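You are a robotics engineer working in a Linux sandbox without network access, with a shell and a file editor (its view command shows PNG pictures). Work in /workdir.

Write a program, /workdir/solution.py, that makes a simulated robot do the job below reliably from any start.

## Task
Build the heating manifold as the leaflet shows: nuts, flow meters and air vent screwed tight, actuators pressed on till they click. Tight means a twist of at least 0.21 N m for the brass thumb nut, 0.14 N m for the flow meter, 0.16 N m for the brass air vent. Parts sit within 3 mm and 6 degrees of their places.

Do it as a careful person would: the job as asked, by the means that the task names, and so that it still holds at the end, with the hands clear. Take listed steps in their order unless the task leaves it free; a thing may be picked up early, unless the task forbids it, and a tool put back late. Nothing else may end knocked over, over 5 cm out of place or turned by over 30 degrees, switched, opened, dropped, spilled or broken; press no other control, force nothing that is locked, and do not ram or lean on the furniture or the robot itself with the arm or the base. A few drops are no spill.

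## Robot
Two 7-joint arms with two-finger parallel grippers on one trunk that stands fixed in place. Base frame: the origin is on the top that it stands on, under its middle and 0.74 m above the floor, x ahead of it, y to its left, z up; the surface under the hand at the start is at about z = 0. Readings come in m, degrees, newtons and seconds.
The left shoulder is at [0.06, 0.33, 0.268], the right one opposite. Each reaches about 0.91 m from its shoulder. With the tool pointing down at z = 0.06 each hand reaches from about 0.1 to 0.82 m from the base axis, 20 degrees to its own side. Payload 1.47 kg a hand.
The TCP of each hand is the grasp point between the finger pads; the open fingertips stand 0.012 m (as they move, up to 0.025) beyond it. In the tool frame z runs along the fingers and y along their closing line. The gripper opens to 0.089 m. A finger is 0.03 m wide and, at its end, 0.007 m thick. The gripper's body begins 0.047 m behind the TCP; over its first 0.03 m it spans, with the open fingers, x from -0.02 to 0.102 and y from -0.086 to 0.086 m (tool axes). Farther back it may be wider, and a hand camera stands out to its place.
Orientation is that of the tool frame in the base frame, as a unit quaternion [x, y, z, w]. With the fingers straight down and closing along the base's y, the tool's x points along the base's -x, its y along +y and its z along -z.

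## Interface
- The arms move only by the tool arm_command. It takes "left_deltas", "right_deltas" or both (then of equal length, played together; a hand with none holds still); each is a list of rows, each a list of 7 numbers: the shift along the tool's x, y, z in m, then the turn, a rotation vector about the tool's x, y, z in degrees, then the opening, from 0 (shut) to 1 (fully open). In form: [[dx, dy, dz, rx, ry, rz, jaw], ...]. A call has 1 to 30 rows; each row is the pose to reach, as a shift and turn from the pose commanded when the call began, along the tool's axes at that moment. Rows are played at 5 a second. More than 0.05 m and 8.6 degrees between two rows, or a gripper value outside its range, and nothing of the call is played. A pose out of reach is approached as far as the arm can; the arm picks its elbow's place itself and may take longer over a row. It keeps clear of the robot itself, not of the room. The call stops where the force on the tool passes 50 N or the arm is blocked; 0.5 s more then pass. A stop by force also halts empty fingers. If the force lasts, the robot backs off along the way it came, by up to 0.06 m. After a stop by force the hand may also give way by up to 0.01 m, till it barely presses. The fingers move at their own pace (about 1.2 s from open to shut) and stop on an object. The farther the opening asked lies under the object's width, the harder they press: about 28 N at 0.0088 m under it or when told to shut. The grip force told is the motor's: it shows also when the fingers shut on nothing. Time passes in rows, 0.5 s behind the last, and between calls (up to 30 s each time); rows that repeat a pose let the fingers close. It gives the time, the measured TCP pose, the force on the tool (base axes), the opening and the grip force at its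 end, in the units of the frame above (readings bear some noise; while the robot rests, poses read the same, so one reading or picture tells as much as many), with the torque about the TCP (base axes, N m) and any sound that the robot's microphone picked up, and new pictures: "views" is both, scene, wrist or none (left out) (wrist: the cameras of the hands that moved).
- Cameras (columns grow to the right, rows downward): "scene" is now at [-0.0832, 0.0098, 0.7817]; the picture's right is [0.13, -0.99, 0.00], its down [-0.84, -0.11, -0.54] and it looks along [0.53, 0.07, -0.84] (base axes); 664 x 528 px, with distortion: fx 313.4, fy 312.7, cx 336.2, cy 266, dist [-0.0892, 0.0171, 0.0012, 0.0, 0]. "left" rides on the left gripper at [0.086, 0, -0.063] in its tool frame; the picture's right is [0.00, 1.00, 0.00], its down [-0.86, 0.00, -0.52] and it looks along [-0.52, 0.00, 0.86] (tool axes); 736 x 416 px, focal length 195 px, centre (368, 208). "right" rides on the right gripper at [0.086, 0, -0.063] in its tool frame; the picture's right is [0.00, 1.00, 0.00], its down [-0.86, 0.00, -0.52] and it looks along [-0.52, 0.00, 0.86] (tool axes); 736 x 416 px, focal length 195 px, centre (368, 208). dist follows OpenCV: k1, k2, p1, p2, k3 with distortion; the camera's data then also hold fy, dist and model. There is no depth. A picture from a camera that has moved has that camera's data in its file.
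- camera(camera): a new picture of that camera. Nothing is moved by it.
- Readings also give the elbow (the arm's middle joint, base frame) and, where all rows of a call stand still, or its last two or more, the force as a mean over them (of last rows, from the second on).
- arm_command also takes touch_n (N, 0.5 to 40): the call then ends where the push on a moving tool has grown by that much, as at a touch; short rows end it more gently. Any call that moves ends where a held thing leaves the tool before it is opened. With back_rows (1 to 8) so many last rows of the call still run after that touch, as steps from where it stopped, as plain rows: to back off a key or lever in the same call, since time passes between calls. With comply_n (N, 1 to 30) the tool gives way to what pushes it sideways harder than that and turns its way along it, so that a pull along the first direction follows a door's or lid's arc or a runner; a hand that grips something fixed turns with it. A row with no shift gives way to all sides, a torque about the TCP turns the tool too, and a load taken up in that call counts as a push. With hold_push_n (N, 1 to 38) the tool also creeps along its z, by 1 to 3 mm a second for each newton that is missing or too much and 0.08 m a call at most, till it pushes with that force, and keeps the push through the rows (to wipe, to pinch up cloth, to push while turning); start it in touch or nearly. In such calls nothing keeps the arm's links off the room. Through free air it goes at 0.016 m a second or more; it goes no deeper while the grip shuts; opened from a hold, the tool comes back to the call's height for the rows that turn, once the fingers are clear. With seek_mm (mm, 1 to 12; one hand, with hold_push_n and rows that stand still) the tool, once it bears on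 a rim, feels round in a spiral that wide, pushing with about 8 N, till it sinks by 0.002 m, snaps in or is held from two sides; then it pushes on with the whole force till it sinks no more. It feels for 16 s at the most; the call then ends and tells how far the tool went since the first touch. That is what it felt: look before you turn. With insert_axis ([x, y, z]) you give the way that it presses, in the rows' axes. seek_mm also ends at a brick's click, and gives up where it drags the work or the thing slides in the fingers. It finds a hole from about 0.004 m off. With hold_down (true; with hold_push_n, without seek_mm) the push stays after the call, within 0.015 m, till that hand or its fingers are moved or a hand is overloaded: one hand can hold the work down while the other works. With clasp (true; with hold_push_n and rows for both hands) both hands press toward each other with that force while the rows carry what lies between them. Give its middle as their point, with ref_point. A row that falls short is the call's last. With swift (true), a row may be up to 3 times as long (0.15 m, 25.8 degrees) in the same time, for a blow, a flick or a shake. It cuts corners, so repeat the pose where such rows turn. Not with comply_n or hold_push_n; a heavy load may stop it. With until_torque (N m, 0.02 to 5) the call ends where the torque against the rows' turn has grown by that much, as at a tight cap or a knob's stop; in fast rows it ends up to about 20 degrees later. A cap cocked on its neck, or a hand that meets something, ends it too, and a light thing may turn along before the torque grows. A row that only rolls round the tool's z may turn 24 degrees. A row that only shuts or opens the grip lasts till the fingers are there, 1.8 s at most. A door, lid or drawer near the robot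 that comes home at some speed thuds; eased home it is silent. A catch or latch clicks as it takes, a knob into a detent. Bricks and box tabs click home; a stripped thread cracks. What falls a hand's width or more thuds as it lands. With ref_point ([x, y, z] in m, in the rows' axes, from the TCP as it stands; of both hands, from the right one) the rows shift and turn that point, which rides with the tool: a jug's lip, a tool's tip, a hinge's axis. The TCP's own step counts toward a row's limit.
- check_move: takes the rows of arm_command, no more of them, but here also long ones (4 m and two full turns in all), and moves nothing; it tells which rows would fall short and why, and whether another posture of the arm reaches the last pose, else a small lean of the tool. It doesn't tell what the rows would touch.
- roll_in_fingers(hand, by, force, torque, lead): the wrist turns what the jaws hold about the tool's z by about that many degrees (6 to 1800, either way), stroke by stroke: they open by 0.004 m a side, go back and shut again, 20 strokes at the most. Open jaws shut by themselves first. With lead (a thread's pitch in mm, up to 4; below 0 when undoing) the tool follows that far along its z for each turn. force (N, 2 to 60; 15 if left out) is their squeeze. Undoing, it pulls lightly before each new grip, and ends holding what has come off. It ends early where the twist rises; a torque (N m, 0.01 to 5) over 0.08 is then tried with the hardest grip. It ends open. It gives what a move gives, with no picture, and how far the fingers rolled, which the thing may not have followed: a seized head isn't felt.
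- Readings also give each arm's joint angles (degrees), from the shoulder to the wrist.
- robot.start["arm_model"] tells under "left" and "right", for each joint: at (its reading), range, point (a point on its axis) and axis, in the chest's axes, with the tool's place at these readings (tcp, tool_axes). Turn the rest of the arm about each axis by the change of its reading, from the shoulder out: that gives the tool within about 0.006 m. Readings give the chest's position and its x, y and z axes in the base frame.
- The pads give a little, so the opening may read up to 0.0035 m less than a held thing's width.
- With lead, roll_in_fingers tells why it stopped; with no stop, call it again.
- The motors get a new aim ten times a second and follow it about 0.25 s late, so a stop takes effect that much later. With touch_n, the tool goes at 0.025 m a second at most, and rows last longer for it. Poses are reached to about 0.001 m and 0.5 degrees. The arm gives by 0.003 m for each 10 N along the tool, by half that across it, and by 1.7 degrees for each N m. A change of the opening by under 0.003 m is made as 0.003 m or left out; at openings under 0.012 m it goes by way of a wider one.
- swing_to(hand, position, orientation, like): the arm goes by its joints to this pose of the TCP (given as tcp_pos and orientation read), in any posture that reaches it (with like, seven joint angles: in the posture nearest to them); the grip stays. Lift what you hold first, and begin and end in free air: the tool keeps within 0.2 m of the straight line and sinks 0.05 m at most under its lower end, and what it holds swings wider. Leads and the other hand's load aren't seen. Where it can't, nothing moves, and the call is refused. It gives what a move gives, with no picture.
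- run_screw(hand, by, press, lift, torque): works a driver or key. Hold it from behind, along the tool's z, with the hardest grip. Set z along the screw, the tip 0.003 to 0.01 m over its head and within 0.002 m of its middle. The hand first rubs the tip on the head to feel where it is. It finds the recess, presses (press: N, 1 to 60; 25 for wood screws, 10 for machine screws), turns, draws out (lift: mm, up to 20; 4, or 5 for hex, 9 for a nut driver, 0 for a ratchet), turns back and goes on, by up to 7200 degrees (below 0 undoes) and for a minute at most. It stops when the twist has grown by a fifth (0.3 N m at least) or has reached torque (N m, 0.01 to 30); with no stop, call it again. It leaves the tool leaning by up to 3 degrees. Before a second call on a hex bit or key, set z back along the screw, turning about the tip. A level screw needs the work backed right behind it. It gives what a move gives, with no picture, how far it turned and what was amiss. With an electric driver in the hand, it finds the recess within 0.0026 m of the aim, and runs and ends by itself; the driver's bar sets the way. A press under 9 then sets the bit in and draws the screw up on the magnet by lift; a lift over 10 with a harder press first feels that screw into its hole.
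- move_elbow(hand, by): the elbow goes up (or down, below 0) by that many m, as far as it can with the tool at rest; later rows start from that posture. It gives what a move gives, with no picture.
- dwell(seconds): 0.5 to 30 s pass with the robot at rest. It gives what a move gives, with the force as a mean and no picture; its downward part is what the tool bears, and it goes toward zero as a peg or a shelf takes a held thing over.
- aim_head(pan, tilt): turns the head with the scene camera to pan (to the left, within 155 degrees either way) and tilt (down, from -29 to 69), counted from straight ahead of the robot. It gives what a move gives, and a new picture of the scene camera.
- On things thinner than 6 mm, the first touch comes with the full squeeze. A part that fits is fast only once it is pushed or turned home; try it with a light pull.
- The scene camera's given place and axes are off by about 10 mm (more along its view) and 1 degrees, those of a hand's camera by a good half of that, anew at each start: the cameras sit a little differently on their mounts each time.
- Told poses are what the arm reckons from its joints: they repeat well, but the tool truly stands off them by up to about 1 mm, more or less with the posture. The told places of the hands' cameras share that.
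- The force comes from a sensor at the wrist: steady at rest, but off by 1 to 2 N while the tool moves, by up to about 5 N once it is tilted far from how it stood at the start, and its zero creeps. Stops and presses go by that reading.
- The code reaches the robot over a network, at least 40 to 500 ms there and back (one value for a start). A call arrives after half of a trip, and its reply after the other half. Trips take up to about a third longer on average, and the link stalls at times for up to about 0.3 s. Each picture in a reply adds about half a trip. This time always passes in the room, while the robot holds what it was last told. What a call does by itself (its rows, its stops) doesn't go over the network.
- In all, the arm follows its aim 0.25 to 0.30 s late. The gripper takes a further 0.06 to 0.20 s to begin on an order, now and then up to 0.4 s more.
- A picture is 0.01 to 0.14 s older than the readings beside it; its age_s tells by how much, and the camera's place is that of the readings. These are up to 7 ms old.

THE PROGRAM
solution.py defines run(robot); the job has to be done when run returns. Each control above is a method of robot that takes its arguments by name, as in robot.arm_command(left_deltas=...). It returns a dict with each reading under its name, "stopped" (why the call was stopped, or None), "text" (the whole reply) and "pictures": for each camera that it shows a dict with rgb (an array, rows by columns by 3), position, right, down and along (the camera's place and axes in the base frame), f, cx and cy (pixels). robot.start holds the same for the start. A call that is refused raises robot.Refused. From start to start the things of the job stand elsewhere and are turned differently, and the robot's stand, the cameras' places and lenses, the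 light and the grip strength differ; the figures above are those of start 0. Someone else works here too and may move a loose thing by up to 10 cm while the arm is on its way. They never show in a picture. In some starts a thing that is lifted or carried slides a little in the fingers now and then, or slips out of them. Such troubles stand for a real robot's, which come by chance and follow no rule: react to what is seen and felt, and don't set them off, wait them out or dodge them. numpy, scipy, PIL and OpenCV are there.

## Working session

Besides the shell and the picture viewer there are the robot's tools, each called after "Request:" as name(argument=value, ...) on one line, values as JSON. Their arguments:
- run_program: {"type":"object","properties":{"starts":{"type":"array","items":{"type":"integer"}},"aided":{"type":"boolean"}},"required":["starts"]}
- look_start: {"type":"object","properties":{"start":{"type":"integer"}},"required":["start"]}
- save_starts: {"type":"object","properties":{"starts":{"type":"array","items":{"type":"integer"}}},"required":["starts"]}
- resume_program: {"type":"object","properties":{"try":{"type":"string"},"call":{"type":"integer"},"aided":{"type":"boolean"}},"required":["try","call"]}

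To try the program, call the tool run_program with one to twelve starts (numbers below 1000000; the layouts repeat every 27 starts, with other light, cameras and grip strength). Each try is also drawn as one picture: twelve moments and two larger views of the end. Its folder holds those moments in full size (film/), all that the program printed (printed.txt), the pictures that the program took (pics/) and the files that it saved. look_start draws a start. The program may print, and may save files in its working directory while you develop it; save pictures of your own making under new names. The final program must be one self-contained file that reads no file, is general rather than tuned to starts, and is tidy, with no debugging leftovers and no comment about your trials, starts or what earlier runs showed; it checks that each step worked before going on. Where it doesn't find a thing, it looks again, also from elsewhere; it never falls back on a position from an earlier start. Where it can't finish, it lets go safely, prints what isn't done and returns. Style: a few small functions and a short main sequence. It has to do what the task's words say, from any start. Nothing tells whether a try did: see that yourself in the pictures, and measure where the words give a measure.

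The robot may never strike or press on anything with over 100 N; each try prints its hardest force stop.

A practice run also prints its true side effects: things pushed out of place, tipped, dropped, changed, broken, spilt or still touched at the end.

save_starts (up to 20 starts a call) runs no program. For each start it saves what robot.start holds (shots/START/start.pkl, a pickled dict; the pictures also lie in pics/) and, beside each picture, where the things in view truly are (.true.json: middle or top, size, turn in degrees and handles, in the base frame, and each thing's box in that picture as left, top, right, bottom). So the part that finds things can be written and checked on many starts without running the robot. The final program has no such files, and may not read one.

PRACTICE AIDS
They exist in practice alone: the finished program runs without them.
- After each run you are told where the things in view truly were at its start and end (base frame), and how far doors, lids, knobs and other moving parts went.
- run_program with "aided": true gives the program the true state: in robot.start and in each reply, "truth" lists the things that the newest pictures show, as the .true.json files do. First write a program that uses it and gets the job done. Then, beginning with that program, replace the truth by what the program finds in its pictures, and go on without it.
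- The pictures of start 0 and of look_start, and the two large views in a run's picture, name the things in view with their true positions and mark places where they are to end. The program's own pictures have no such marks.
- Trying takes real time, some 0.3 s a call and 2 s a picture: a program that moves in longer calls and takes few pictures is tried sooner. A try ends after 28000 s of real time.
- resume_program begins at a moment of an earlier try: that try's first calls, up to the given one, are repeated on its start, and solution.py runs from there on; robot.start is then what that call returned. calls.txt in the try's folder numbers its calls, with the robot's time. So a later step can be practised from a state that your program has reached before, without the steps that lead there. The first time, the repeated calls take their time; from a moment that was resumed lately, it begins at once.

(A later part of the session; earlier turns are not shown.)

```bash
cd /workdir; cat dev/p4_plan.py
```

```text
# ---------------------------------------------------------------- grasps

# Where round parts can be held: the height on their axis, their width there, how far the fingertips should pass that
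# place and how far at least, the least and greatest slant of the tool (0 is from the part's top, 90 from its side), and
# how far that place may lie off the middle of the pads. A part is mounted from the first of its holds.
HOLDS = {
    "nut": [(9.7, 28, 5, -0.5, 0, 180, 10)],
    "collar": [(6.5, 30.6, 4.5, -2.5, 0, 180, 10)],
    "meter": [(21, 19, 4, 2, 0, 25, 0), (0, 25, 9, 4, 60, 120, 0), (7, 25, 9, 2, 25, 180, 10), (32, 19, 7, 3, 50, 110, 0),
              (49, 14, 6, 2, 50, 130, 10)],
    "vent": [(39, 30, 8, 4, 0, 25, 0), (12, 30, 12, 5, 60, 120, 0), (28, 30, 12, 3, 25, 180, 10), (44, 30, 12, 3, 50, 130, 0)],
    "actuator": [(38, 42, 9, 4, 0, 25, 0), (10, 42, 14, 5, 60, 120, 0), (22, 42, 14, 3, 25, 180, 10), (38, 42, 14, 3, 50, 130, 0)],
    "red thermometer": [(26, 36, 6, -1, 0, 180, 10), (6, 7, 7, 5, 150, 180, 0)],
}
HOLDS["blue thermometer"] = HOLDS["red thermometer"]
DOWN = pointing_down(0)


class Grasp:
    """The tool's pose in a part's frame. `fits` says that the part can be mounted from it, `cost` how awkward it is."""

    def __init__(self, point, R, width, bite, least, fits, cost):
        self.pose = Pose(np.array(point) * MM - R[:, 2] * (fingertip(width * MM) - bite * MM), R)
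        self.width, self.leeway, self.fits, self.cost = width * MM, (bite - least) * MM, fits, cost
        self.sideways = R[2, 2] > -0.6

    def shallower(self, by):
        other = copy.copy(self)
        other.pose, other.leeway, other.cost = self.pose.back(by), self.leeway - by, self.cost + 4 * by / MM
        other.fits = self.fits and (other.leeway > 2 * MM or by < 0.5 * MM)
        return other


def grasps(kind, up, fitting=False):
    """The ways to hold a part, or only those that it can be mounted from; `up` is given in the part's frame."""
    found = round_grasps(kind, up, fitting) if kind in ROUND else beam_grasps(kind)
    return [grasp for grasp in found if grasp.fits or not fitting]


def round_grasps(kind, up, fitting):
    lean, facing = round(angle(up, Z)), np.degrees(np.arctan2(up[1], up[0]))
    slants = {0, 12, 24} if fitting else {0, 180} | {lean + more for more in (-42, -33, -24, -12, 0, 12, 24, 33, 42)}
    length = SHAPES[kind].corners[:, 2].max() / MM
    flat = length < 35
    steepest = 54 if "thermometer" in kind else 25 if fitting or lean < 8 or not flat else -1
    for rank, (height, width, bite, least, low, high, off) in enumerate(HOLDS[kind]):
        for slant, roll, flip in itertools.product(slants, range(0, 360, 15), (0, 180)):
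            R = spin(Z, facing + roll) @ spin(Y, slant) @ DOWN @ spin(Z, flip)
            if low <= slant <= high and not (flip and slant in (0, 180)) and (R[:, 2] @ up < -0.69 or fitting):
                for aside in {0, -off, off}:
                    fits = slant <= steepest and not rank and not aside
                    cost = 1.3 * slant if fits else 25 * rank + flip / 9 + abs(aside) + 0.3 * abs(slant - 90 * (not flat))
                    yield Grasp(Z * height + R[:, 0] * aside, R, width, bite, least, fits, cost)
    for roll, flip in itertools.product(range(0, 360, 10), (0, 180)) if not flat else ():
        yield Grasp(Z * length / 2, spin(Z, facing + roll) @ spin(X, 90) @ spin(Z, flip), length, 9, 2, False, 90)


def beam_grasps(kind):
    if kind == "strap":
        holds = [(x, 5, roll, 0, 20, 5.5, -1) for x in range(-60, 61, 15) for roll in (0, 180)]
        holds += [(x, 5, roll, 0, 10, 7, 3) for x in (-30, 30) for roll in (-90, 90)]
    else:
        holds = [(x, 0, 0, 0, 32, 10, -4) for x in range(-45, 46, 15)]
        holds += [(0, 25, 0, turn, 16 if kind == "red bar" else 25, 4.5, 1.5) for turn in (0, 90)]
        holds += [(x, -3.5, roll, 0, 69, 10, 5) for x in (0, -25, 25) for roll in (-90, 90)]
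    for (x, z, roll, turn, width, bite, least), slant, flip in itertools.product(holds, (0, -15, 15, -28, 28, -40, 40), (0, 180)):
        R = spin(X, roll) @ spin(Z, turn) @ spin(Y, slant) @ DOWN @ spin(Z, flip)
        fits = roll == 0 and abs(slant) < 30 and abs(x) < 50
        yield Grasp([x, 0, z], R, width, bite, least, fits, 0.7 * abs(x) + abs(slant) + 60 * (z > 20))


def hand_for(tool, width, spare):
    return Thing("hand", tool, hand_shape(round(width, 3), round(min(width + spare, FULL_OPEN), 3)))


def gap_between(mover, points):
    """How near the points come to the moving thing, up to 20 mm."""
    points = points[np.linalg.norm(points - mover.middle, axis=1) < mover.shape.reach + 20 * MM]
    return mover.distance(points).min(initial=20 * MM)


class Bench:
    """What is known of the bench: the fixed things, the base, and the parts, loose or mounted (by their seats)."""

    def __init__(self, base):
        self.origin, self.base, self.loose, self.mounted = base, Thing("base", base), [], {}
        self.robot = Thing("robot", Pose())
        self.fixed = [self.robot, Thing("fixtures", base), Thing("leaflet", base @ Pose([0.127, 0, -0.006], spin(Y, 30)))]
        self.low, self.high = np.array([-0.02, base.p[1] - 0.555]), base.p[:2] + [0.27, 0.555]

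    def on_plate(self, points, margin=0.0):
        return (np.abs(self.base.pose.local(points)[..., :2]) < np.array([0.085, 0.15]) + margin).all(-1)

    def ground(self, points, margin=0.0):
        x, y, _ = np.moveaxis(self.origin.local(points), -1, 0)
        return np.where(self.on_plate(points, margin), PLATE_TOP, MAT_TOP * ((x > -0.2 - margin) & (np.abs(y) < 0.43 + margin)))

    def floors(self, grid):
        ground = self.ground(grid)
        return [(z, ground == z) for z in np.unique(ground)]

    def in_the_way(self, thing):
        """Whether a loose thing lies on the plate, or where the ends of the bars stand out over it."""
        x, y, _ = np.abs(self.base.pose.local(thing.corners)).T
        return self.on_plate(thing.middle) or ((x < 0.072) & (y < 0.166)).any()

    def mount(self, seat, above):
        self.mounted[seat] = Thing(seat.kind, self.place_of(seat, above))
        self.mounted[seat].mounted = True

    @property
    def assembly(self):
        return [self.base, *self.mounted.values()]

    def place_of(self, seat, above=0.0):
        """The pose of a part on this seat, or so many mm above it."""
        support = next(thing for thing in self.assembly if thing.kind == seat.support)
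        return support.pose @ Pose(np.array([seat.x, seat.y, seat.z + above]) * MM, spin(Z, seat.turn))

    def others(self, *but):
        return [thing for thing in self.fixed + self.assembly + self.loose if thing not in but]

    def obstacles(self, near, reach, *but):
        points = np.vstack([thing.corners for thing in self.others(*but)])
        return points[np.linalg.norm((points - near)[:, :2], axis=1) < reach]

    def headroom(self, thing):
        corners = thing.corners
        return (corners[:, 2] - self.ground(corners, 3 * MM)).min()

    def missing(self, arms=()):
        known = self.loose + self.assembly + [arm.held for arm in arms if arm.held]
        counts = {kind: count - sum(thing.kind == kind for thing in known) for kind, count in PARTS.items()}
        return {kind: count for kind, count in counts.items() if count > 0}


def cheapest(options, *surcharges):
    """Yields the (cost, ...) options, cheapest first. Each surcharge is worked out only when needed; None rules an option out."""
    queue = [(option[0], k, 0) for k, option in enumerate(options)]
    heapq.heapify(queue)
    while queue:
        cost, k, stage = heapq.heappop(queue)
        if stage == len(surcharges):
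            yield (cost, *options[k][1:])
        elif (extra := surcharges[stage](*options[k][1:])) is not None:
            heapq.heappush(queue, (cost + extra, k, stage + 1))


def crowding(gap):
    """The cost of passing this near to something; None where it would be pushed hard."""
    return None if gap < -1.5 * MM else 2.2 * max(0.0, 6 - gap / MM) ** 2


def plan_pick(bench, thing, arms, *but):
    """The best (cost, arm, grasp, spare opening) to take a loose thing with, or None."""
    points, options = bench.obstacles(thing.middle, 0.25, thing, *but), []
    for full, spare in itertools.product(grasps(thing.kind, thing.pose.R[2]), (0.016, 0.009)):
        tool = thing.pose @ full.pose
        tilt, half = angle(tool.axis, -Z), full.width / 2
        if tilt < 46:
            tips = tool([[x * MM, y, fingertip(full.width)] for x in range(-15, 16, 5) for y in np.outer((-1, 1), (half, half + spare / 2 + 7 * MM)).flat])
            grasp = full.shallower(max(0.0, (bench.ground(tips, 3 * MM) + 1.8 * MM - tips[:, 2]).max() / -tool.axis[2]))
            tool = thing.pose @ grasp.pose
            for arm in arms if grasp.leeway >= 0 and clear_of_robot(tool) else ():
                if arm.kinematics.within_reach(tool):
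                    options.append((grasp.cost + tilt + arm.effort(tool) + 70 * (not grasp.fits) + 12 * (spare < 0.01), arm, grasp, spare))

    def awkwardness(arm, grasp, spare):
        hand = hand_for(thing.pose @ grasp.pose, grasp.width, spare)
        return crowding(gap_between(hand, points)) if bench.headroom(hand) > MM else None

    def detour(arm, grasp, _):
        if (strain := arm.strain(thing.pose @ grasp.pose, 0.07)) is not None:
            return strain + 60 * (grasp.sideways and not grasp.fits and not passable(thing.kind, grasp))

    return next(cheapest(options, awkwardness, detour), None)


def plan_next(bench, wanted, arms):
    """Which loose thing to take, and its plan: the easiest of the wanted ones, or a neighbour that hems one of them in."""
    options = [(plan[0], thing, plan) for thing in wanted if (plan := plan_pick(bench, thing, arms))]
    if all(cost > 240 for cost, _, _ in options):
        for thing, other in itertools.product(wanted, bench.loose):
            if other not in wanted and thing.distance(other.corners).min() < 0.03:
                if (freed := plan_pick(bench, thing, arms, other)) and (plan := plan_pick(bench, other, arms)):
                    options.append((freed[0] + 0.3 * plan[0] + 70, other, plan))
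    return min(options, key=lambda option: option[0], default=(0, None, None))[1:]


def plan_push(bench, thing, arms):
    """For a thing that cannot be gripped where it lies: the arm, and where its shut fingers begin and end a push into the open."""
    points, options = bench.obstacles(thing.middle, 0.3), []
    inward = (bench.origin([-0.15, 0, 0]) - thing.middle) * [1, 1, 0]
    for veer, heading, lean, arm in itertools.product(range(-80, 81, 20), range(0, 360, 30), (0, -20, 20, -35), arms):
        way, R = unit(spin(Z, veer) @ inward), pointing_down(heading, lean)
        behind = ((thing.middle - thing.corners) @ way).max() + 0.022
        begin = Pose(thing.middle - behind * way - fingertip(0) * R[:, 2], R)
        if clear_of_robot(begin) and arm.kinematics.within_reach(begin):
            options.append((abs(veer) + abs(lean) + 30 * abs(R[:, 0] @ way) + arm.effort(begin), arm, begin, 0.06 * way))

    def lowered(begin, stroke):
        room = min(bench.headroom(hand_for(pose, 0, 0)) for pose in (begin, begin.shifted(stroke)))
        return begin.shifted(Z * (2.5 * MM - room))

    room = lambda arm, begin, stroke: crowding(gap_between(hand_for(lowered(begin, stroke), 0, 0), points))
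    for _, arm, begin, stroke in cheapest(options, room, lambda arm, begin, stroke: arm.strain(lowered(begin, stroke), 0.06),
                                          lambda arm, begin, stroke: arm.strain(lowered(begin, stroke).shifted(stroke), 0.04)):
        return arm, lowered(begin, stroke), lowered(begin, stroke).shifted(stroke)
    raise Trouble(f"the {thing.kind} cannot be got at")


def plan_approach(bench, arm, place, tool, width, turns, *but):
    """Of the given turns of a part about its axis at this place, the pose that suits the hand best; `tool` is in the part's frame."""
    points, options = bench.obstacles(place.p, 0.25, *but), []
    for turn in turns:
        goal = place @ Pose(R=spin(Z, turn))
        options.append((arm.effort(goal @ tool), goal))

    def awkwardness(goal):
        hand = hand_for(goal @ tool, width, 0.010)
        return crowding(gap_between(hand, points)) if bench.headroom(hand) > MM else None

    for _, goal in cheapest(options, awkwardness, lambda goal: arm.strain(goal @ tool, 0.06)):
        return goal
    raise Trouble(f"there is no room for the {arm.side} hand")


def plan_laying_down(bench, arm):
    """A pose for the held part on the mat, in the open and near the middle."""
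    points, options = bench.obstacles(bench.origin.p, 1), []
    spots = bench.origin([[x, y, 0.03] for x in np.arange(-0.165, 0.07, 0.025) for y in np.arange(-0.375, 0.38, 0.025)])
    room = np.array([np.linalg.norm((points - spot)[:, :2], axis=1).min() for spot in spots])
    costs = 1500 * np.maximum(0, 0.075 - room) + 40 * np.abs(spots[:, 1]) + 1000 * bench.on_plate(spots)
    for k, heading in itertools.product(np.argsort(costs)[:25], range(0, 360, 45)):
        thing = arm.held.at(Pose(R=pointing_down(heading)) @ arm.held.pose)
        thing = at_rest(thing.moved(shift=spots[k] - thing.middle), bench.ground)
        options.append((costs[k] + arm.effort(thing.pose @ arm.held.pose.inv()), thing))

    def awkwardness(thing):
        hand = hand_for(thing.pose @ arm.held.pose.inv(), arm.width, 0.012)
        return None if bench.in_the_way(thing) else crowding(min(gap_between(hand, points), gap_between(thing, points) - 4 * MM))

    for _, thing in cheapest(options, awkwardness, lambda thing: arm.strain(thing.pose @ arm.held.pose.inv(), 0.06)):
        return thing
    raise Trouble(f"there is no room to lay the {arm.held.kind} down")


def taking_grasps(kind, giving, width):
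    """The grasps, best first, from which a part can be mounted and that leave room for the hand that gives it."""
    points = hand_for(giving, width, 0.012).corners
    options = [(grasp.cost + 20 * abs(grasp.pose.R[:, 1] @ giving.R[:, 1]), grasp) for grasp in grasps(kind, -giving.axis, True)]
    options = sorted(options, key=lambda option: option[0])[:120]
    room = lambda grasp: crowding(gap_between(hand_for(grasp.pose, grasp.width, 0.014), points) + 1.5 * MM)
    return (grasp for cost, grasp in cheapest(options, room) if cost < 90)


def passable(kind, grasp):
    return grasp.sideways and next(taking_grasps(kind, grasp.pose, grasp.width), None) is not None


def plan_handover(bench, giver, taker):
    """The taker's grasp, and the part's pose in the air where both hands can meet."""
    part, giving, options = giver.held, hand_for(giver.held.pose.inv(), giver.width, 0.012), []
    for rank, grasp in enumerate(itertools.islice(taking_grasps(part.kind, giving.pose, giver.width), 6)):
        between = unit(grasp.pose.axis - giving.pose.axis)
        below = grasp.pose.axis + giving.pose.axis
        below = unit(below if np.linalg.norm(below) > 0.3 else np.cross(between, giving.pose.R[:, 1]))
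        axes = np.array([np.cross(between, below), between, below])
        movers = [part.at(Pose()), giving, hand_for(grasp.pose, grasp.width, 0.014)]
        for roll, x in itertools.product((0, -15, 15, -30, 30, 180), (0.27, 0.33, 0.40)):
            R = spin(Y, roll) @ np.diag([-giver.sign, giver.sign, -1.0]) @ axes
            options.append((4 * rank + abs(roll) / 4 + 60 * x, grasp, Pose([x, 0, 0.12] - R @ (grasp.pose.p + giving.pose.p) / 2, R), movers))

    def raised(pose, movers):
        return pose.shifted(Z * max(lift_needed(bench, mover.at(pose @ mover.pose)) for mover in movers))

    def strain(grasp, pose, movers):
        pose = raised(pose, movers)
        costs = giver.strain(pose @ giving.pose, 0.08), taker.strain(pose @ grasp.pose, 0.07)
        return None if None in costs else sum(costs)

    for _, grasp, pose, movers in cheapest(options, strain):
        return grasp, raised(pose, movers)
    raise Trouble(f"the {part.kind} cannot be passed to the other hand")


def lift_needed(bench, mover, *but):
    """How far the thing has to rise to stand well clear over everything beneath it."""
    corners = mover.corners
    points = bench.obstacles(mover.middle, mover.shape.reach + 0.02, bench.robot, *but)
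    cells = lambda p: (np.floor(p[:, :2] / 0.015) @ [1000, 1]).astype(int) + 100000
    tops = np.full(200000, PLATE_TOP)
    for offset in (dx + dy for dx in (-1000, 0, 1000) for dy in (-1, 0, 1)):
        np.maximum.at(tops, cells(points) + offset, points[:, 2])
    return max(0.0, (tops[cells(corners)] + 0.02 - corners[:, 2]).max())


def clear_height(bench, arm, goal):
    """How high the TCP has to pass for the hand and its load to stay over everything on the way to the goal."""
    if np.linalg.norm((goal.p - arm.aim.p)[:2]) < 0.02 and np.linalg.norm(rotvec(arm.aim.R.T @ goal.R)) < 0.3:
        return 0.0
    hand = hand_for(Pose(), min(arm.width, arm.opening), abs(arm.width - arm.opening))
    sweep = np.vstack([body.corners @ pose.R.T for body in (hand, arm.held) if body for pose in (arm.aim, goal)])
    low = sweep[sweep[:, 2] < sweep[:, 2].min() + 0.08]
    way = cKDTree([pose.p[:2] for pose in arm.through(*arm.route(goal))])
    points = bench.obstacles(goal.p, 2, bench.robot)
    beneath = way.query(points[:, :2])[0] < np.linalg.norm(low[:, :2], axis=1).max() + 0.02
    return points[beneath, 2].max(initial=PLATE_TOP) + 0.025 - low[:, 2].min()


def plan_views(bench, arm, thing, tool):
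    """Two tool poses to look at the thing from: one to a side of the way to the grasp, one on it."""
    upright = turn_onto(tool.axis, -Z) @ tool.R

    def first_reached(offsets):
        for R, (x, y) in itertools.product((upright, tool.R), offsets):
            view = Pose(thing.middle + R @ [x, y, -0.1], R)
            view = view.shifted(Z * lift_needed(bench, hand_for(view, FULL_OPEN, 0)))
            if arm.strain(view) is not None:
                return [view]
        return []

    aside = first_reached([(-0.1, 0), (-0.05, 0.08), (-0.05, -0.08), (0.05, 0), (0, 0.05), (0, -0.05)])
    return aside + (first_reached([(0, 0)]) or [tool.back(0.07)])
```

```bash
cd /workdir; cat dev/p5_work.py dev/p6_job.py
```

```text
# ---------------------------------------------------------------- looking and handling

def note(*words):
    pass


def eye_at(x, y, z, heading, lean):
    """The tool pose that puts the camera at this place."""
    R = pointing_down(heading, lean)
    return Pose(np.array([x, y, z]) - R @ CAMERA.p, R)


class Cell:
    """Both arms at the bench."""

    def __init__(self, robot):
        self.arms = [Arm(robot, "left"), Arm(robot, "right")]
        self.bench, self.busy, self.dropped = None, self.arms[0], False

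    def other(self, arm):
        return self.arms[arm is self.arms[0]]

    def go(self, arm, goal):
        arm.travel(goal, clear_height(self.bench, arm, goal) if self.bench else 0.3)

    def park(self, arm):
        if not arm.parked():
            self.go(arm, arm.home)

    def use(self, arm):
        self.park(self.other(arm))
        self.busy = arm
        return arm

    # ------------------------------------------------------------ looking

    def calibrate(self, shift):
        """Each hand camera looks at the base from four sides; returns these pictures."""
        taken, bases, centre = [], [], np.array([0.4, 0.02])
        for arm in self.arms:
            pictures, arm.mount = [], Pose()
            for x, y, z, heading, lean in ((-0.12, 0, 0.3, 0, 0), (-0.02, 0.08, 0.21, -90, 12), (0.04, 0, 0.26, -180, 18), (-0.02, -0.08, 0.2, -270, 18)):
                self.use(arm).travel(eye_at(centre[0] + x + shift, centre[1] + arm.sign * y + shift, z, heading * arm.sign, lean), 0.0)
                pictures.append(arm.look())
                centre = rough_base(pictures[0]).pose.p[:2]
            arm.mount, base, miss = calibrate(pictures)
            note(arm.side, "base", base.p / MM, np.degrees(rotvec(base.R)[2]), "miss", miss, arm.mount.p / MM)
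            if miss > 0.8:
                raise Trouble("the base was not seen clearly")
            for picture in pictures:
                picture.camera = picture.told @ arm.mount
            taken += pictures
            bases.append(base)
        self.bench = Bench(bases[0].nudged(bases[0].step_to(bases[1]) / 2))
        return taken

    def survey(self, shift, pictures=()):
        """Looks over the whole bench for the loose parts."""
        pictures = list(pictures)
        for arm in (self.busy, self.other(self.busy)):
            for x, y, heading in ((0.17, 0.09, 0), (0.27, 0.27, -90), (0.17, 0.5, -45), (0.33, 0.44, -90), (0.5, 0.45, -90), (0.47, 0.25, -90)):
                view = eye_at(x + shift, arm.sign * y + shift, 0.27, heading * arm.sign, 12)
                if arm.strain(view) is not None:
                    self.use(arm).travel(view, 0.22)
                    pictures.append(arm.look())
        self.bench.loose = []
        self.search(pictures, self.bench.low, self.bench.high)
        note("found", *(seen(thing) for thing in self.bench.loose), self.bench.missing(self.arms))

    def search(self, pictures, low, high):
        """Looks in the pictures for the parts whose places are not known."""
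        bench = self.bench
        for bars, cell in ((True, 6 * MM), (False, 3 * MM)):
            while wanted := {kind: count for kind, count in bench.missing(self.arms).items() if (kind in BARS) == bars}:
                survey = Survey(pictures, bench.others(), np.maximum(low, bench.low), np.minimum(high, bench.high), cell)
                found = find(wanted, survey, pictures, bench.others(), bench.ground, self.dropped)
                bench.loose += found
                if not found:
                    break

    def look_at(self, arm, thing, tool):
        """Two close pictures of a thing, on the way to this pose of the tool."""
        arm.opening, pictures = FULL_OPEN, []
        for view in plan_views(self.bench, arm, thing, tool):
            self.go(arm, view)
            pictures.append(arm.look())
        return pictures

    def refresh(self, pictures, centre, reach):
        """Brings the loose parts around the centre up to date; someone may have moved them."""
        bench = self.bench
        for old in sorted(bench.loose, key=lambda thing: thing.distance(centre)):
            others, distance = bench.others(old), old.distance(centre)
            clear = distance < 0.1 and all(picture.shows(old.corners, others).mean() > 0.7 for picture in pictures)
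            if distance <= 0 or clear and (distance < 0.06 or merit(old, pictures, others) < 0):
                new = polished(old, pictures, others, bench.ground)
                bench.loose.remove(old)
                if merit(new, pictures, others) > 0:
                    bench.loose.append(new)
                else:
                    note("gone", seen(old), likeness(new, pictures, others))
        self.search(pictures, centre[:2] - reach, centre[:2] + reach)

    def track(self, pictures, near, *others):
        """Finds where the assembly stands now, as its plate is loose on the mat."""
        bench = self.bench
        things = [thing for thing in bench.assembly if thing.distance(near) < 0.06 or thing.kind == "base"]
        others = [*others, *bench.others(*things)]
        motion = align(things, pictures, others, Pose(near), (0.004, 0.004, 1e-5, 1e-5, 1e-5, 0.015), (6, 4, 3, 2, 2), 0.07)
        for thing in bench.assembly:
            thing.pose = motion @ thing.pose
        note("track", (motion(near) - near)[:2] / MM, np.degrees(rotvec(motion.R)[2]), "base", bench.base.pose.p[:2] / MM,
             *(likeness(thing, pictures, bench.others(thing)) for thing in things[:3]))

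    # ------------------------------------------------------------ handling

    def pick(self, kinds):
        """Takes the easiest loose part of these kinds, or a thing that is in its way; returns the arm that holds it."""
        bench = self.bench
        for turn in range(4):
            wanted = [thing for thing in bench.loose if thing.kind in kinds]
            if not wanted:
                break
            thing, plan = plan_next(bench, wanted, self.arms)
            if not plan:
                self.push(wanted[turn % len(wanted)])
                continue
            arm = self.use(plan[1])
            pictures = self.look_at(arm, thing, thing.pose @ plan[2].pose)
            record("look", thing, arm)
            self.refresh(pictures, thing.middle, 0.15 + thing.shape.reach)
            for same in bench.loose:
                if same.kind == thing.kind and np.linalg.norm(same.middle - thing.middle) < 0.025:
                    if (now := plan_pick(bench, same, [arm])) and (turn or now[0] < plan[0] + 60):
                        self.take(same, *now)
                        return arm
        raise Trouble(f"no {' or '.join(kinds)} was found that can be taken")

    def push(self, thing):
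        """Has a close look at a thing that cannot be gripped, and if that is still so, pushes it towards the open."""
        for pushing in (False, True):
            arm, begin, end = plan_push(self.bench, thing, self.arms)
            if pushing:
                self.use(arm).opening = 0.0
                self.go(arm, begin.back(0.05))
                if arm.feel(begin, 5) < 3 * MM:
                    arm.feel(end, 10)
                note("push", seen(thing), (arm.pose.p - begin.p) / MM)
                arm.failed.append(begin)
                arm.play(arm.line(arm.aim.back(0.04), 0.01))
            self.refresh(self.look_at(self.use(arm), thing, begin), thing.middle, 0.15)
            thing = min(self.bench.loose, key=lambda other: np.linalg.norm(other.middle - thing.middle) + (other.kind != thing.kind))
            if plan_pick(self.bench, thing, self.arms):
                return

    def take(self, thing, cost, arm, grasp, spare):
        tool = thing.pose @ grasp.pose
        note("take", seen(thing), arm.side, "tilt", round(angle(tool.axis, -Z)), "cost", round(cost), "fits", int(grasp.fits), "spare", spare / MM)
        arm.opening = min(grasp.width + spare, FULL_OPEN)
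        self.go(arm, tool.back(0.055))
        self.close_on(arm, thing, grasp)
        self.bench.loose.remove(thing)
        arm.move(arm.aim.shifted(Z * 0.01), 0.005)
        arm.move(arm.aim.shifted(Z * 0.02).back(0.04), 0.02)
        self.check_hold(arm, arm.look())

    def close_on(self, arm, thing, grasp):
        tool = thing.pose @ grasp.pose
        short = arm.feel(tool, 7)
        if short < grasp.leeway + 2 * MM:
            arm.grip(grasp.width - 0.011)
            if abs(arm.width - grasp.width + 0.5 * MM) < (3 if grasp.fits else 6) * MM:
                miss = tool.local(arm.pose.p) * [1, 0, 1]
                arm.held, arm.grasp, arm.held_width = thing.at((grasp.pose @ Pose(miss)).inv()), grasp, arm.width
                return
        arm.failed.append(tool)
        note("short", short / MM, "width", arm.width / MM, grasp.width / MM)
        raise Trouble(f"the fingers did not close on the {thing.kind}")

    def check_hold(self, arm, picture):
        """Makes sure that the part still sits in the fingers as it was taken."""
        arm.check_grip()
        thing = arm.held.at(picture.tool @ arm.held.pose)
        note("hold", seen(thing), likeness(thing, [picture]), arm.width / MM)
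        record("hold", thing, arm)

    def hand_over(self, giver):
        """Passes the part to the other hand, so that it is held in a way from which it can be mounted."""
        taker = self.other(giver)
        grasp, pose = plan_handover(self.bench, giver, taker)
        self.go(giver, pose @ giver.held.pose.inv())
        taker.opening = min(grasp.width + 0.016, FULL_OPEN)
        taker.travel((pose @ grasp.pose).back(0.07), taker.aim.p[2])
        taker.move((pose @ grasp.pose).back(0.04))
        pictures, hands = [giver.look(), taker.look()], [hand_for(arm.pose, arm.width, 0) for arm in self.arms]
        giver.take_stock()
        if not giver.held:
            raise Trouble("the part slipped out")
        expected = giver.held.at(giver.pose @ giver.held.pose)
        record("pass", expected, giver)
        swing = min(0.06, 0.002 / expected.shape.reach)
        thing = settle(expected, pictures, hands, (0.002, 0.0005, 0.002, 0.005, swing, 0.005), giver.pose.R)
        thing = fit(thing, pictures, hands, (0.002, 0.001, 0.002, 0.005, swing, 0.005), (3, 2, 2), giver.pose.R)
        note("pass", seen(expected), "->", seen(thing), likeness(thing, pictures, hands))
        taker.move((thing.pose @ grasp.pose).back(0.04))
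        self.close_on(taker, thing, grasp)
        giver.let_go(0.016, 0.08)
        self.use(taker)
        self.check_hold(taker, taker.look())
        return taker

    def fetch(self, kinds):
        """Gets a part of these kinds into a hand, ready to be mounted; returns that arm."""
        for _ in range(5):
            arm = next((arm for arm in self.arms if arm.held), None) or self.pick(kinds)
            checkpoint(self, "p")
            if arm.held.kind in kinds and arm.grasp.fits:
                return arm
            if arm.held.kind in kinds and passable(arm.held.kind, arm.grasp):
                return self.hand_over(arm)
            self.lay_down(arm)
        raise Trouble(f"no good hold was had on a {' or '.join(kinds)}")

    def lay_down(self, arm):
        thing = plan_laying_down(self.bench, self.use(arm))
        tool = thing.pose @ arm.held.pose.inv()
        self.go(arm, tool.shifted(Z * 0.025))
        arm.feel(tool.shifted(Z * -0.008), 4)
        self.bench.loose.append(thing)
        arm.let_go()
        note("laid down", seen(thing))

    def empty_hands(self):
        """Brings the hands into the clear, and lays down what they hold."""
        for arm in self.arms:
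            arm.take_stock()
        for arm in sorted(self.arms, key=lambda arm: bool(arm.held)):
            if arm.held and not self.other(arm).held:
                arm.rise(0.055)
                self.lay_down(arm)
            elif not arm.parked():
                arm.held = None
                arm.grip(arm.width + 0.012)
                arm.play(arm.line(arm.aim.back(0.04), 0.02))

    def recover(self):
        """After a mishap: empties the hands, and looks where it happened for what has gone astray."""
        spot = Thing("nut", Pose([*self.busy.pose.p[:2], 0.02]))
        self.empty_hands()
        if self.bench.missing(self.arms):
            self.dropped, arm = True, self.use(self.busy)
            self.refresh(self.look_at(arm, spot, Pose(spot.middle + Z * 0.15, arm.aim.R)), spot.middle, 0.2)


# ---------------------------------------------------------------- the job

def slide_on(cell, arm, seat):
    """Brings the held part over its seat and feels it down past the rim."""
    bench, joint, tool = cell.bench, JOINTS[seat.kind], arm.held.pose.inv()
    turns = range(0, 360, 15) if seat.kind in ROUND else (0, 180) if seat.kind == "strap" else (0,)
    grip = bench.place_of(seat, joint.rest).inv() @ plan_approach(bench, arm, bench.place_of(seat, joint.rest), tool, arm.width, turns) @ tool
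    over = lambda height, offset=0.0: (bench.place_of(seat, height) @ grip).shifted(offset * MM)
    height = lambda: (arm.pose.p - over(0).p)[2] / MM
    cell.go(arm, over(joint.rim + 14))
    picture = arm.look()
    cell.check_hold(arm, picture)
    cell.track([picture], bench.place_of(seat).p, arm.held.at(picture.tool @ arm.held.pose))

    def poke(offset, force):
        up = min(height() + 4, joint.rim + 6)
        arm.follow(arm.line(arm.aim.shifted(Z * max(0, up - height()) * MM)) + [over(up, offset)])
        arm.feel(over(joint.rest - 6, offset), force, 0.003)
        note("poke", offset[:2], height(), (arm.pose.p - over(0).p)[:2] / MM, arm.force)
        return height()

    drop = joint.rim - joint.rest
    limit = poke(5 * unit(over(0).R[:, 1] * [1, 1, 0]), 3) - 0.55 * drop if drop < 9 else joint.rest + 6
    for offset in [0 * X] + [1.5 * spin(Z, heading) @ X for heading in (0, 180, 90, 270)]:
        if poke(offset, 8) < limit:
            return
    poke(0 * X, 4)
    arm.play([arm.aim] * 10, hold_push_n=8, seek_mm=5, insert_axis=(-arm.aim.R[2]).tolist())
    note("sought", height(), (arm.pose.p - over(0).p)[:2] / MM, tail(arm))
    if height() > limit:
        raise Trouble(f"the {seat.kind} did not slide onto its seat")


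def tail(arm):
    return arm.reply["text"].split("head pan")[1][20:130]


def place(cell, seats):
    """Puts a part on one of the seats; returns that seat."""
    arm = cell.fetch(sorted({seat.kind for seat in seats}))
    checkpoint(cell, "h")
    seat = next(seat for seat in seats if seat.kind == arm.held.kind)
    for each in cell.arms:
        each.snaps = 0
    slide_on(cell, arm, seat)
    cell.bench.mounted[seat] = Thing(seat.kind, cell.bench.place_of(seat, JOINTS[seat.kind].rest))
    arm.let_go(0.010)
    checkpoint(cell, "s")
    return seat


def inspect(cell, arm, seat):
    """Looks how many mm over its final place the part stands; if it is not on its seat, it counts as loose again."""
    bench, part = cell.bench, cell.bench.mounted[seat]
    pictures = cell.look_at(arm, part, arm.aim)
    del bench.mounted[seat]
    cell.track(pictures, part.middle, part)
    others = bench.others()
    record("confirm", part, arm)
    clearness = lambda thing: likeness(thing, pictures, others)[1][0]
    leeway = (0.001, 0.004, 1e-5, 1e-5, 1e-5, 0.003) if seat.kind in BARS else (0.0005, 0.0005, 1e-5, 1e-5, 1e-5, 0.1 * (seat.kind == "strap") + 1e-5)
    fits = {height: fit(part.at(bench.place_of(seat, height)), pictures, others, leeway) for height in np.arange(0, JOINTS[seat.kind].rest + 1)}
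    height = max(fits, key=lambda height: clearness(fits[height]))
    off = bench.place_of(seat, height).step_to(fits[height].pose)
    note("inspect", seen(fits[height]), height, off[:2] / MM, np.degrees(off[5]), likeness(fits[height], pictures, others), np.array([clearness(t) for t in fits.values()]))
    if clearness(fits[height]) < 0.2 or np.linalg.norm(off[:2]) > 2.2 * MM or abs(off[5]) > np.radians(4.5):
        cell.dropped = True
        bench.loose += [fits[height]] * int(clearness(fits[height]) >= 0.2)
        raise Trouble(f"the {seat.kind} does not sit on its seat")
    bench.mounted[seat] = fits[height] if seat.kind in BARS else part.at(bench.place_of(seat, height))
    return height


def reach_over(cell, arm, part, tool, width):
    """Brings the hand over a mounted part, turned so that it has room; returns the tool's pose at the part."""
    goal = plan_approach(cell.bench, arm, part.pose, tool, width, range(0, 360, 15), part) @ tool
    cell.go(arm, goal.back(0.05))
    return goal


def tighten(cell, arm, seat):
    """Screws the part down till it holds well over the twist that counts as tight, twice in a row."""
    part, joint = cell.bench.mounted[seat], JOINTS[seat.kind]
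    grasp = min(grasps(seat.kind, Z, True), key=lambda grasp: grasp.cost)
    arm.opening = grasp.width + 0.012
    if arm.feel(reach_over(cell, arm, part, grasp.pose, grasp.width), 7) > 2.5 * MM:
        raise Trouble(f"the fingers did not get round the {seat.kind}")
    travel, rolled, holds = 360 * joint.rest / joint.pitch, 0.0, 0
    while holds < 2 and rolled < 1.6 * travel:
        why = arm.call("roll_in_fingers", hand=arm.side, by=min(travel, 1800), force=20, torque=1.5 * joint.tight, lead=joint.pitch)
        arm.aim, arm.opening = arm.pose, arm.width
        note("roll", arm.pose.p / MM, tail(arm))
        rolled += arm.reply["fingers rolled"]
        holds = holds + 1 if why and "torque" in why else 0
        if why and not holds:
            break
    arm.let_go(0.004)
    if holds < 2:
        raise Trouble(f"the {seat.kind} did not get tight")


def click_on(cell, arm, seat):
    """Presses on the part's top with the shut fingers, harder and harder, till it clicks."""
    part, clicked = cell.bench.mounted[seat], lambda: any(each.snaps for each in cell.arms)
    arm.opening = 0.014
    tool = Pose(Z * (part.shape.corners[:, 2].max() + fingertip(arm.opening)), DOWN)
    arm.feel(reach_over(cell, arm, part, tool, arm.opening).back(-0.008), 5)
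    for force in (18, 26, 32, 38):
        if not clicked():
            arm.play([arm.aim] * 6, hold_push_n=force)
            note("press", force, arm.pose.p / MM, arm.force, tail(arm))
    if not clicked():
        arm.move(arm.aim.back(0.003))
        arm.feel(arm.aim.back(-0.022), 40, 0.001)
        note("ramp", arm.pose.p / MM, arm.force, tail(arm))
    arm.move(arm.aim.back(0.04), 0.01)
    if not clicked():
        raise Trouble(f"the {seat.kind} did not click")


def secure(cell, seat):
    """Checks the part on its seat and makes it fast."""
    arm, joint = cell.busy, JOINTS[seat.kind]
    inspect(cell, arm, seat)
    if joint.rest:
        (tighten if joint.pitch else click_on)(cell, arm, seat)
        cell.bench.mounted[seat].pose = cell.bench.place_of(seat)
        if inspect(cell, arm, seat) > 3:
            note("SEEMS HIGH")


def fill(cell, seats, mishaps):
    """Mounts a part on one of the seats, and returns that seat."""
    if mishaps:
        cell.recover()
        known = {thing.kind for thing in cell.bench.loose} | {seat.kind for seat in seats if seat in cell.bench.mounted}
        if mishaps % 4 == 0 or not any(seat.kind in known for seat in seats):
            cell.survey(0.02 * (mishaps % 3 - 1))
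    checkpoint(cell, -1)
    seat = next((seat for seat in seats if seat in cell.bench.mounted), None) or place(cell, seats)
    secure(cell, seat)
    return seat


def persist(action, tries=7):
    """Calls the action, with the number of mishaps so far, till it works."""
    for mishaps in range(tries):
        try:
            return action(mishaps)
        except Trouble as trouble:
            note("TROUBLE", trouble)
            if mishaps == tries - 1:
                raise


def run(robot):
    cell, done = Cell(robot), []
    try:
        if not restore(cell, done):
            persist(lambda mishaps: cell.survey(0.0, cell.calibrate(0.015 * mishaps * (-1) ** mishaps)), 4)
        for step in LEAFLET:
            while seats := [seat for seat in step if seat not in done]:
                done.append(persist(functools.partial(fill, cell, seats)))
        print("The manifold is built.")
    except Trouble as trouble:
        print(f"Stopped: {trouble}.")
        print("Not done:", ", ".join(seat.kind for step in LEAFLET for seat in step if seat not in done))
        with contextlib.suppress(Trouble):
            persist(lambda _: cell.empty_hands(), 3)
    for arm in cell.arms:
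        with contextlib.suppress(Trouble):
            persist(lambda _: cell.park(arm), 2)
```

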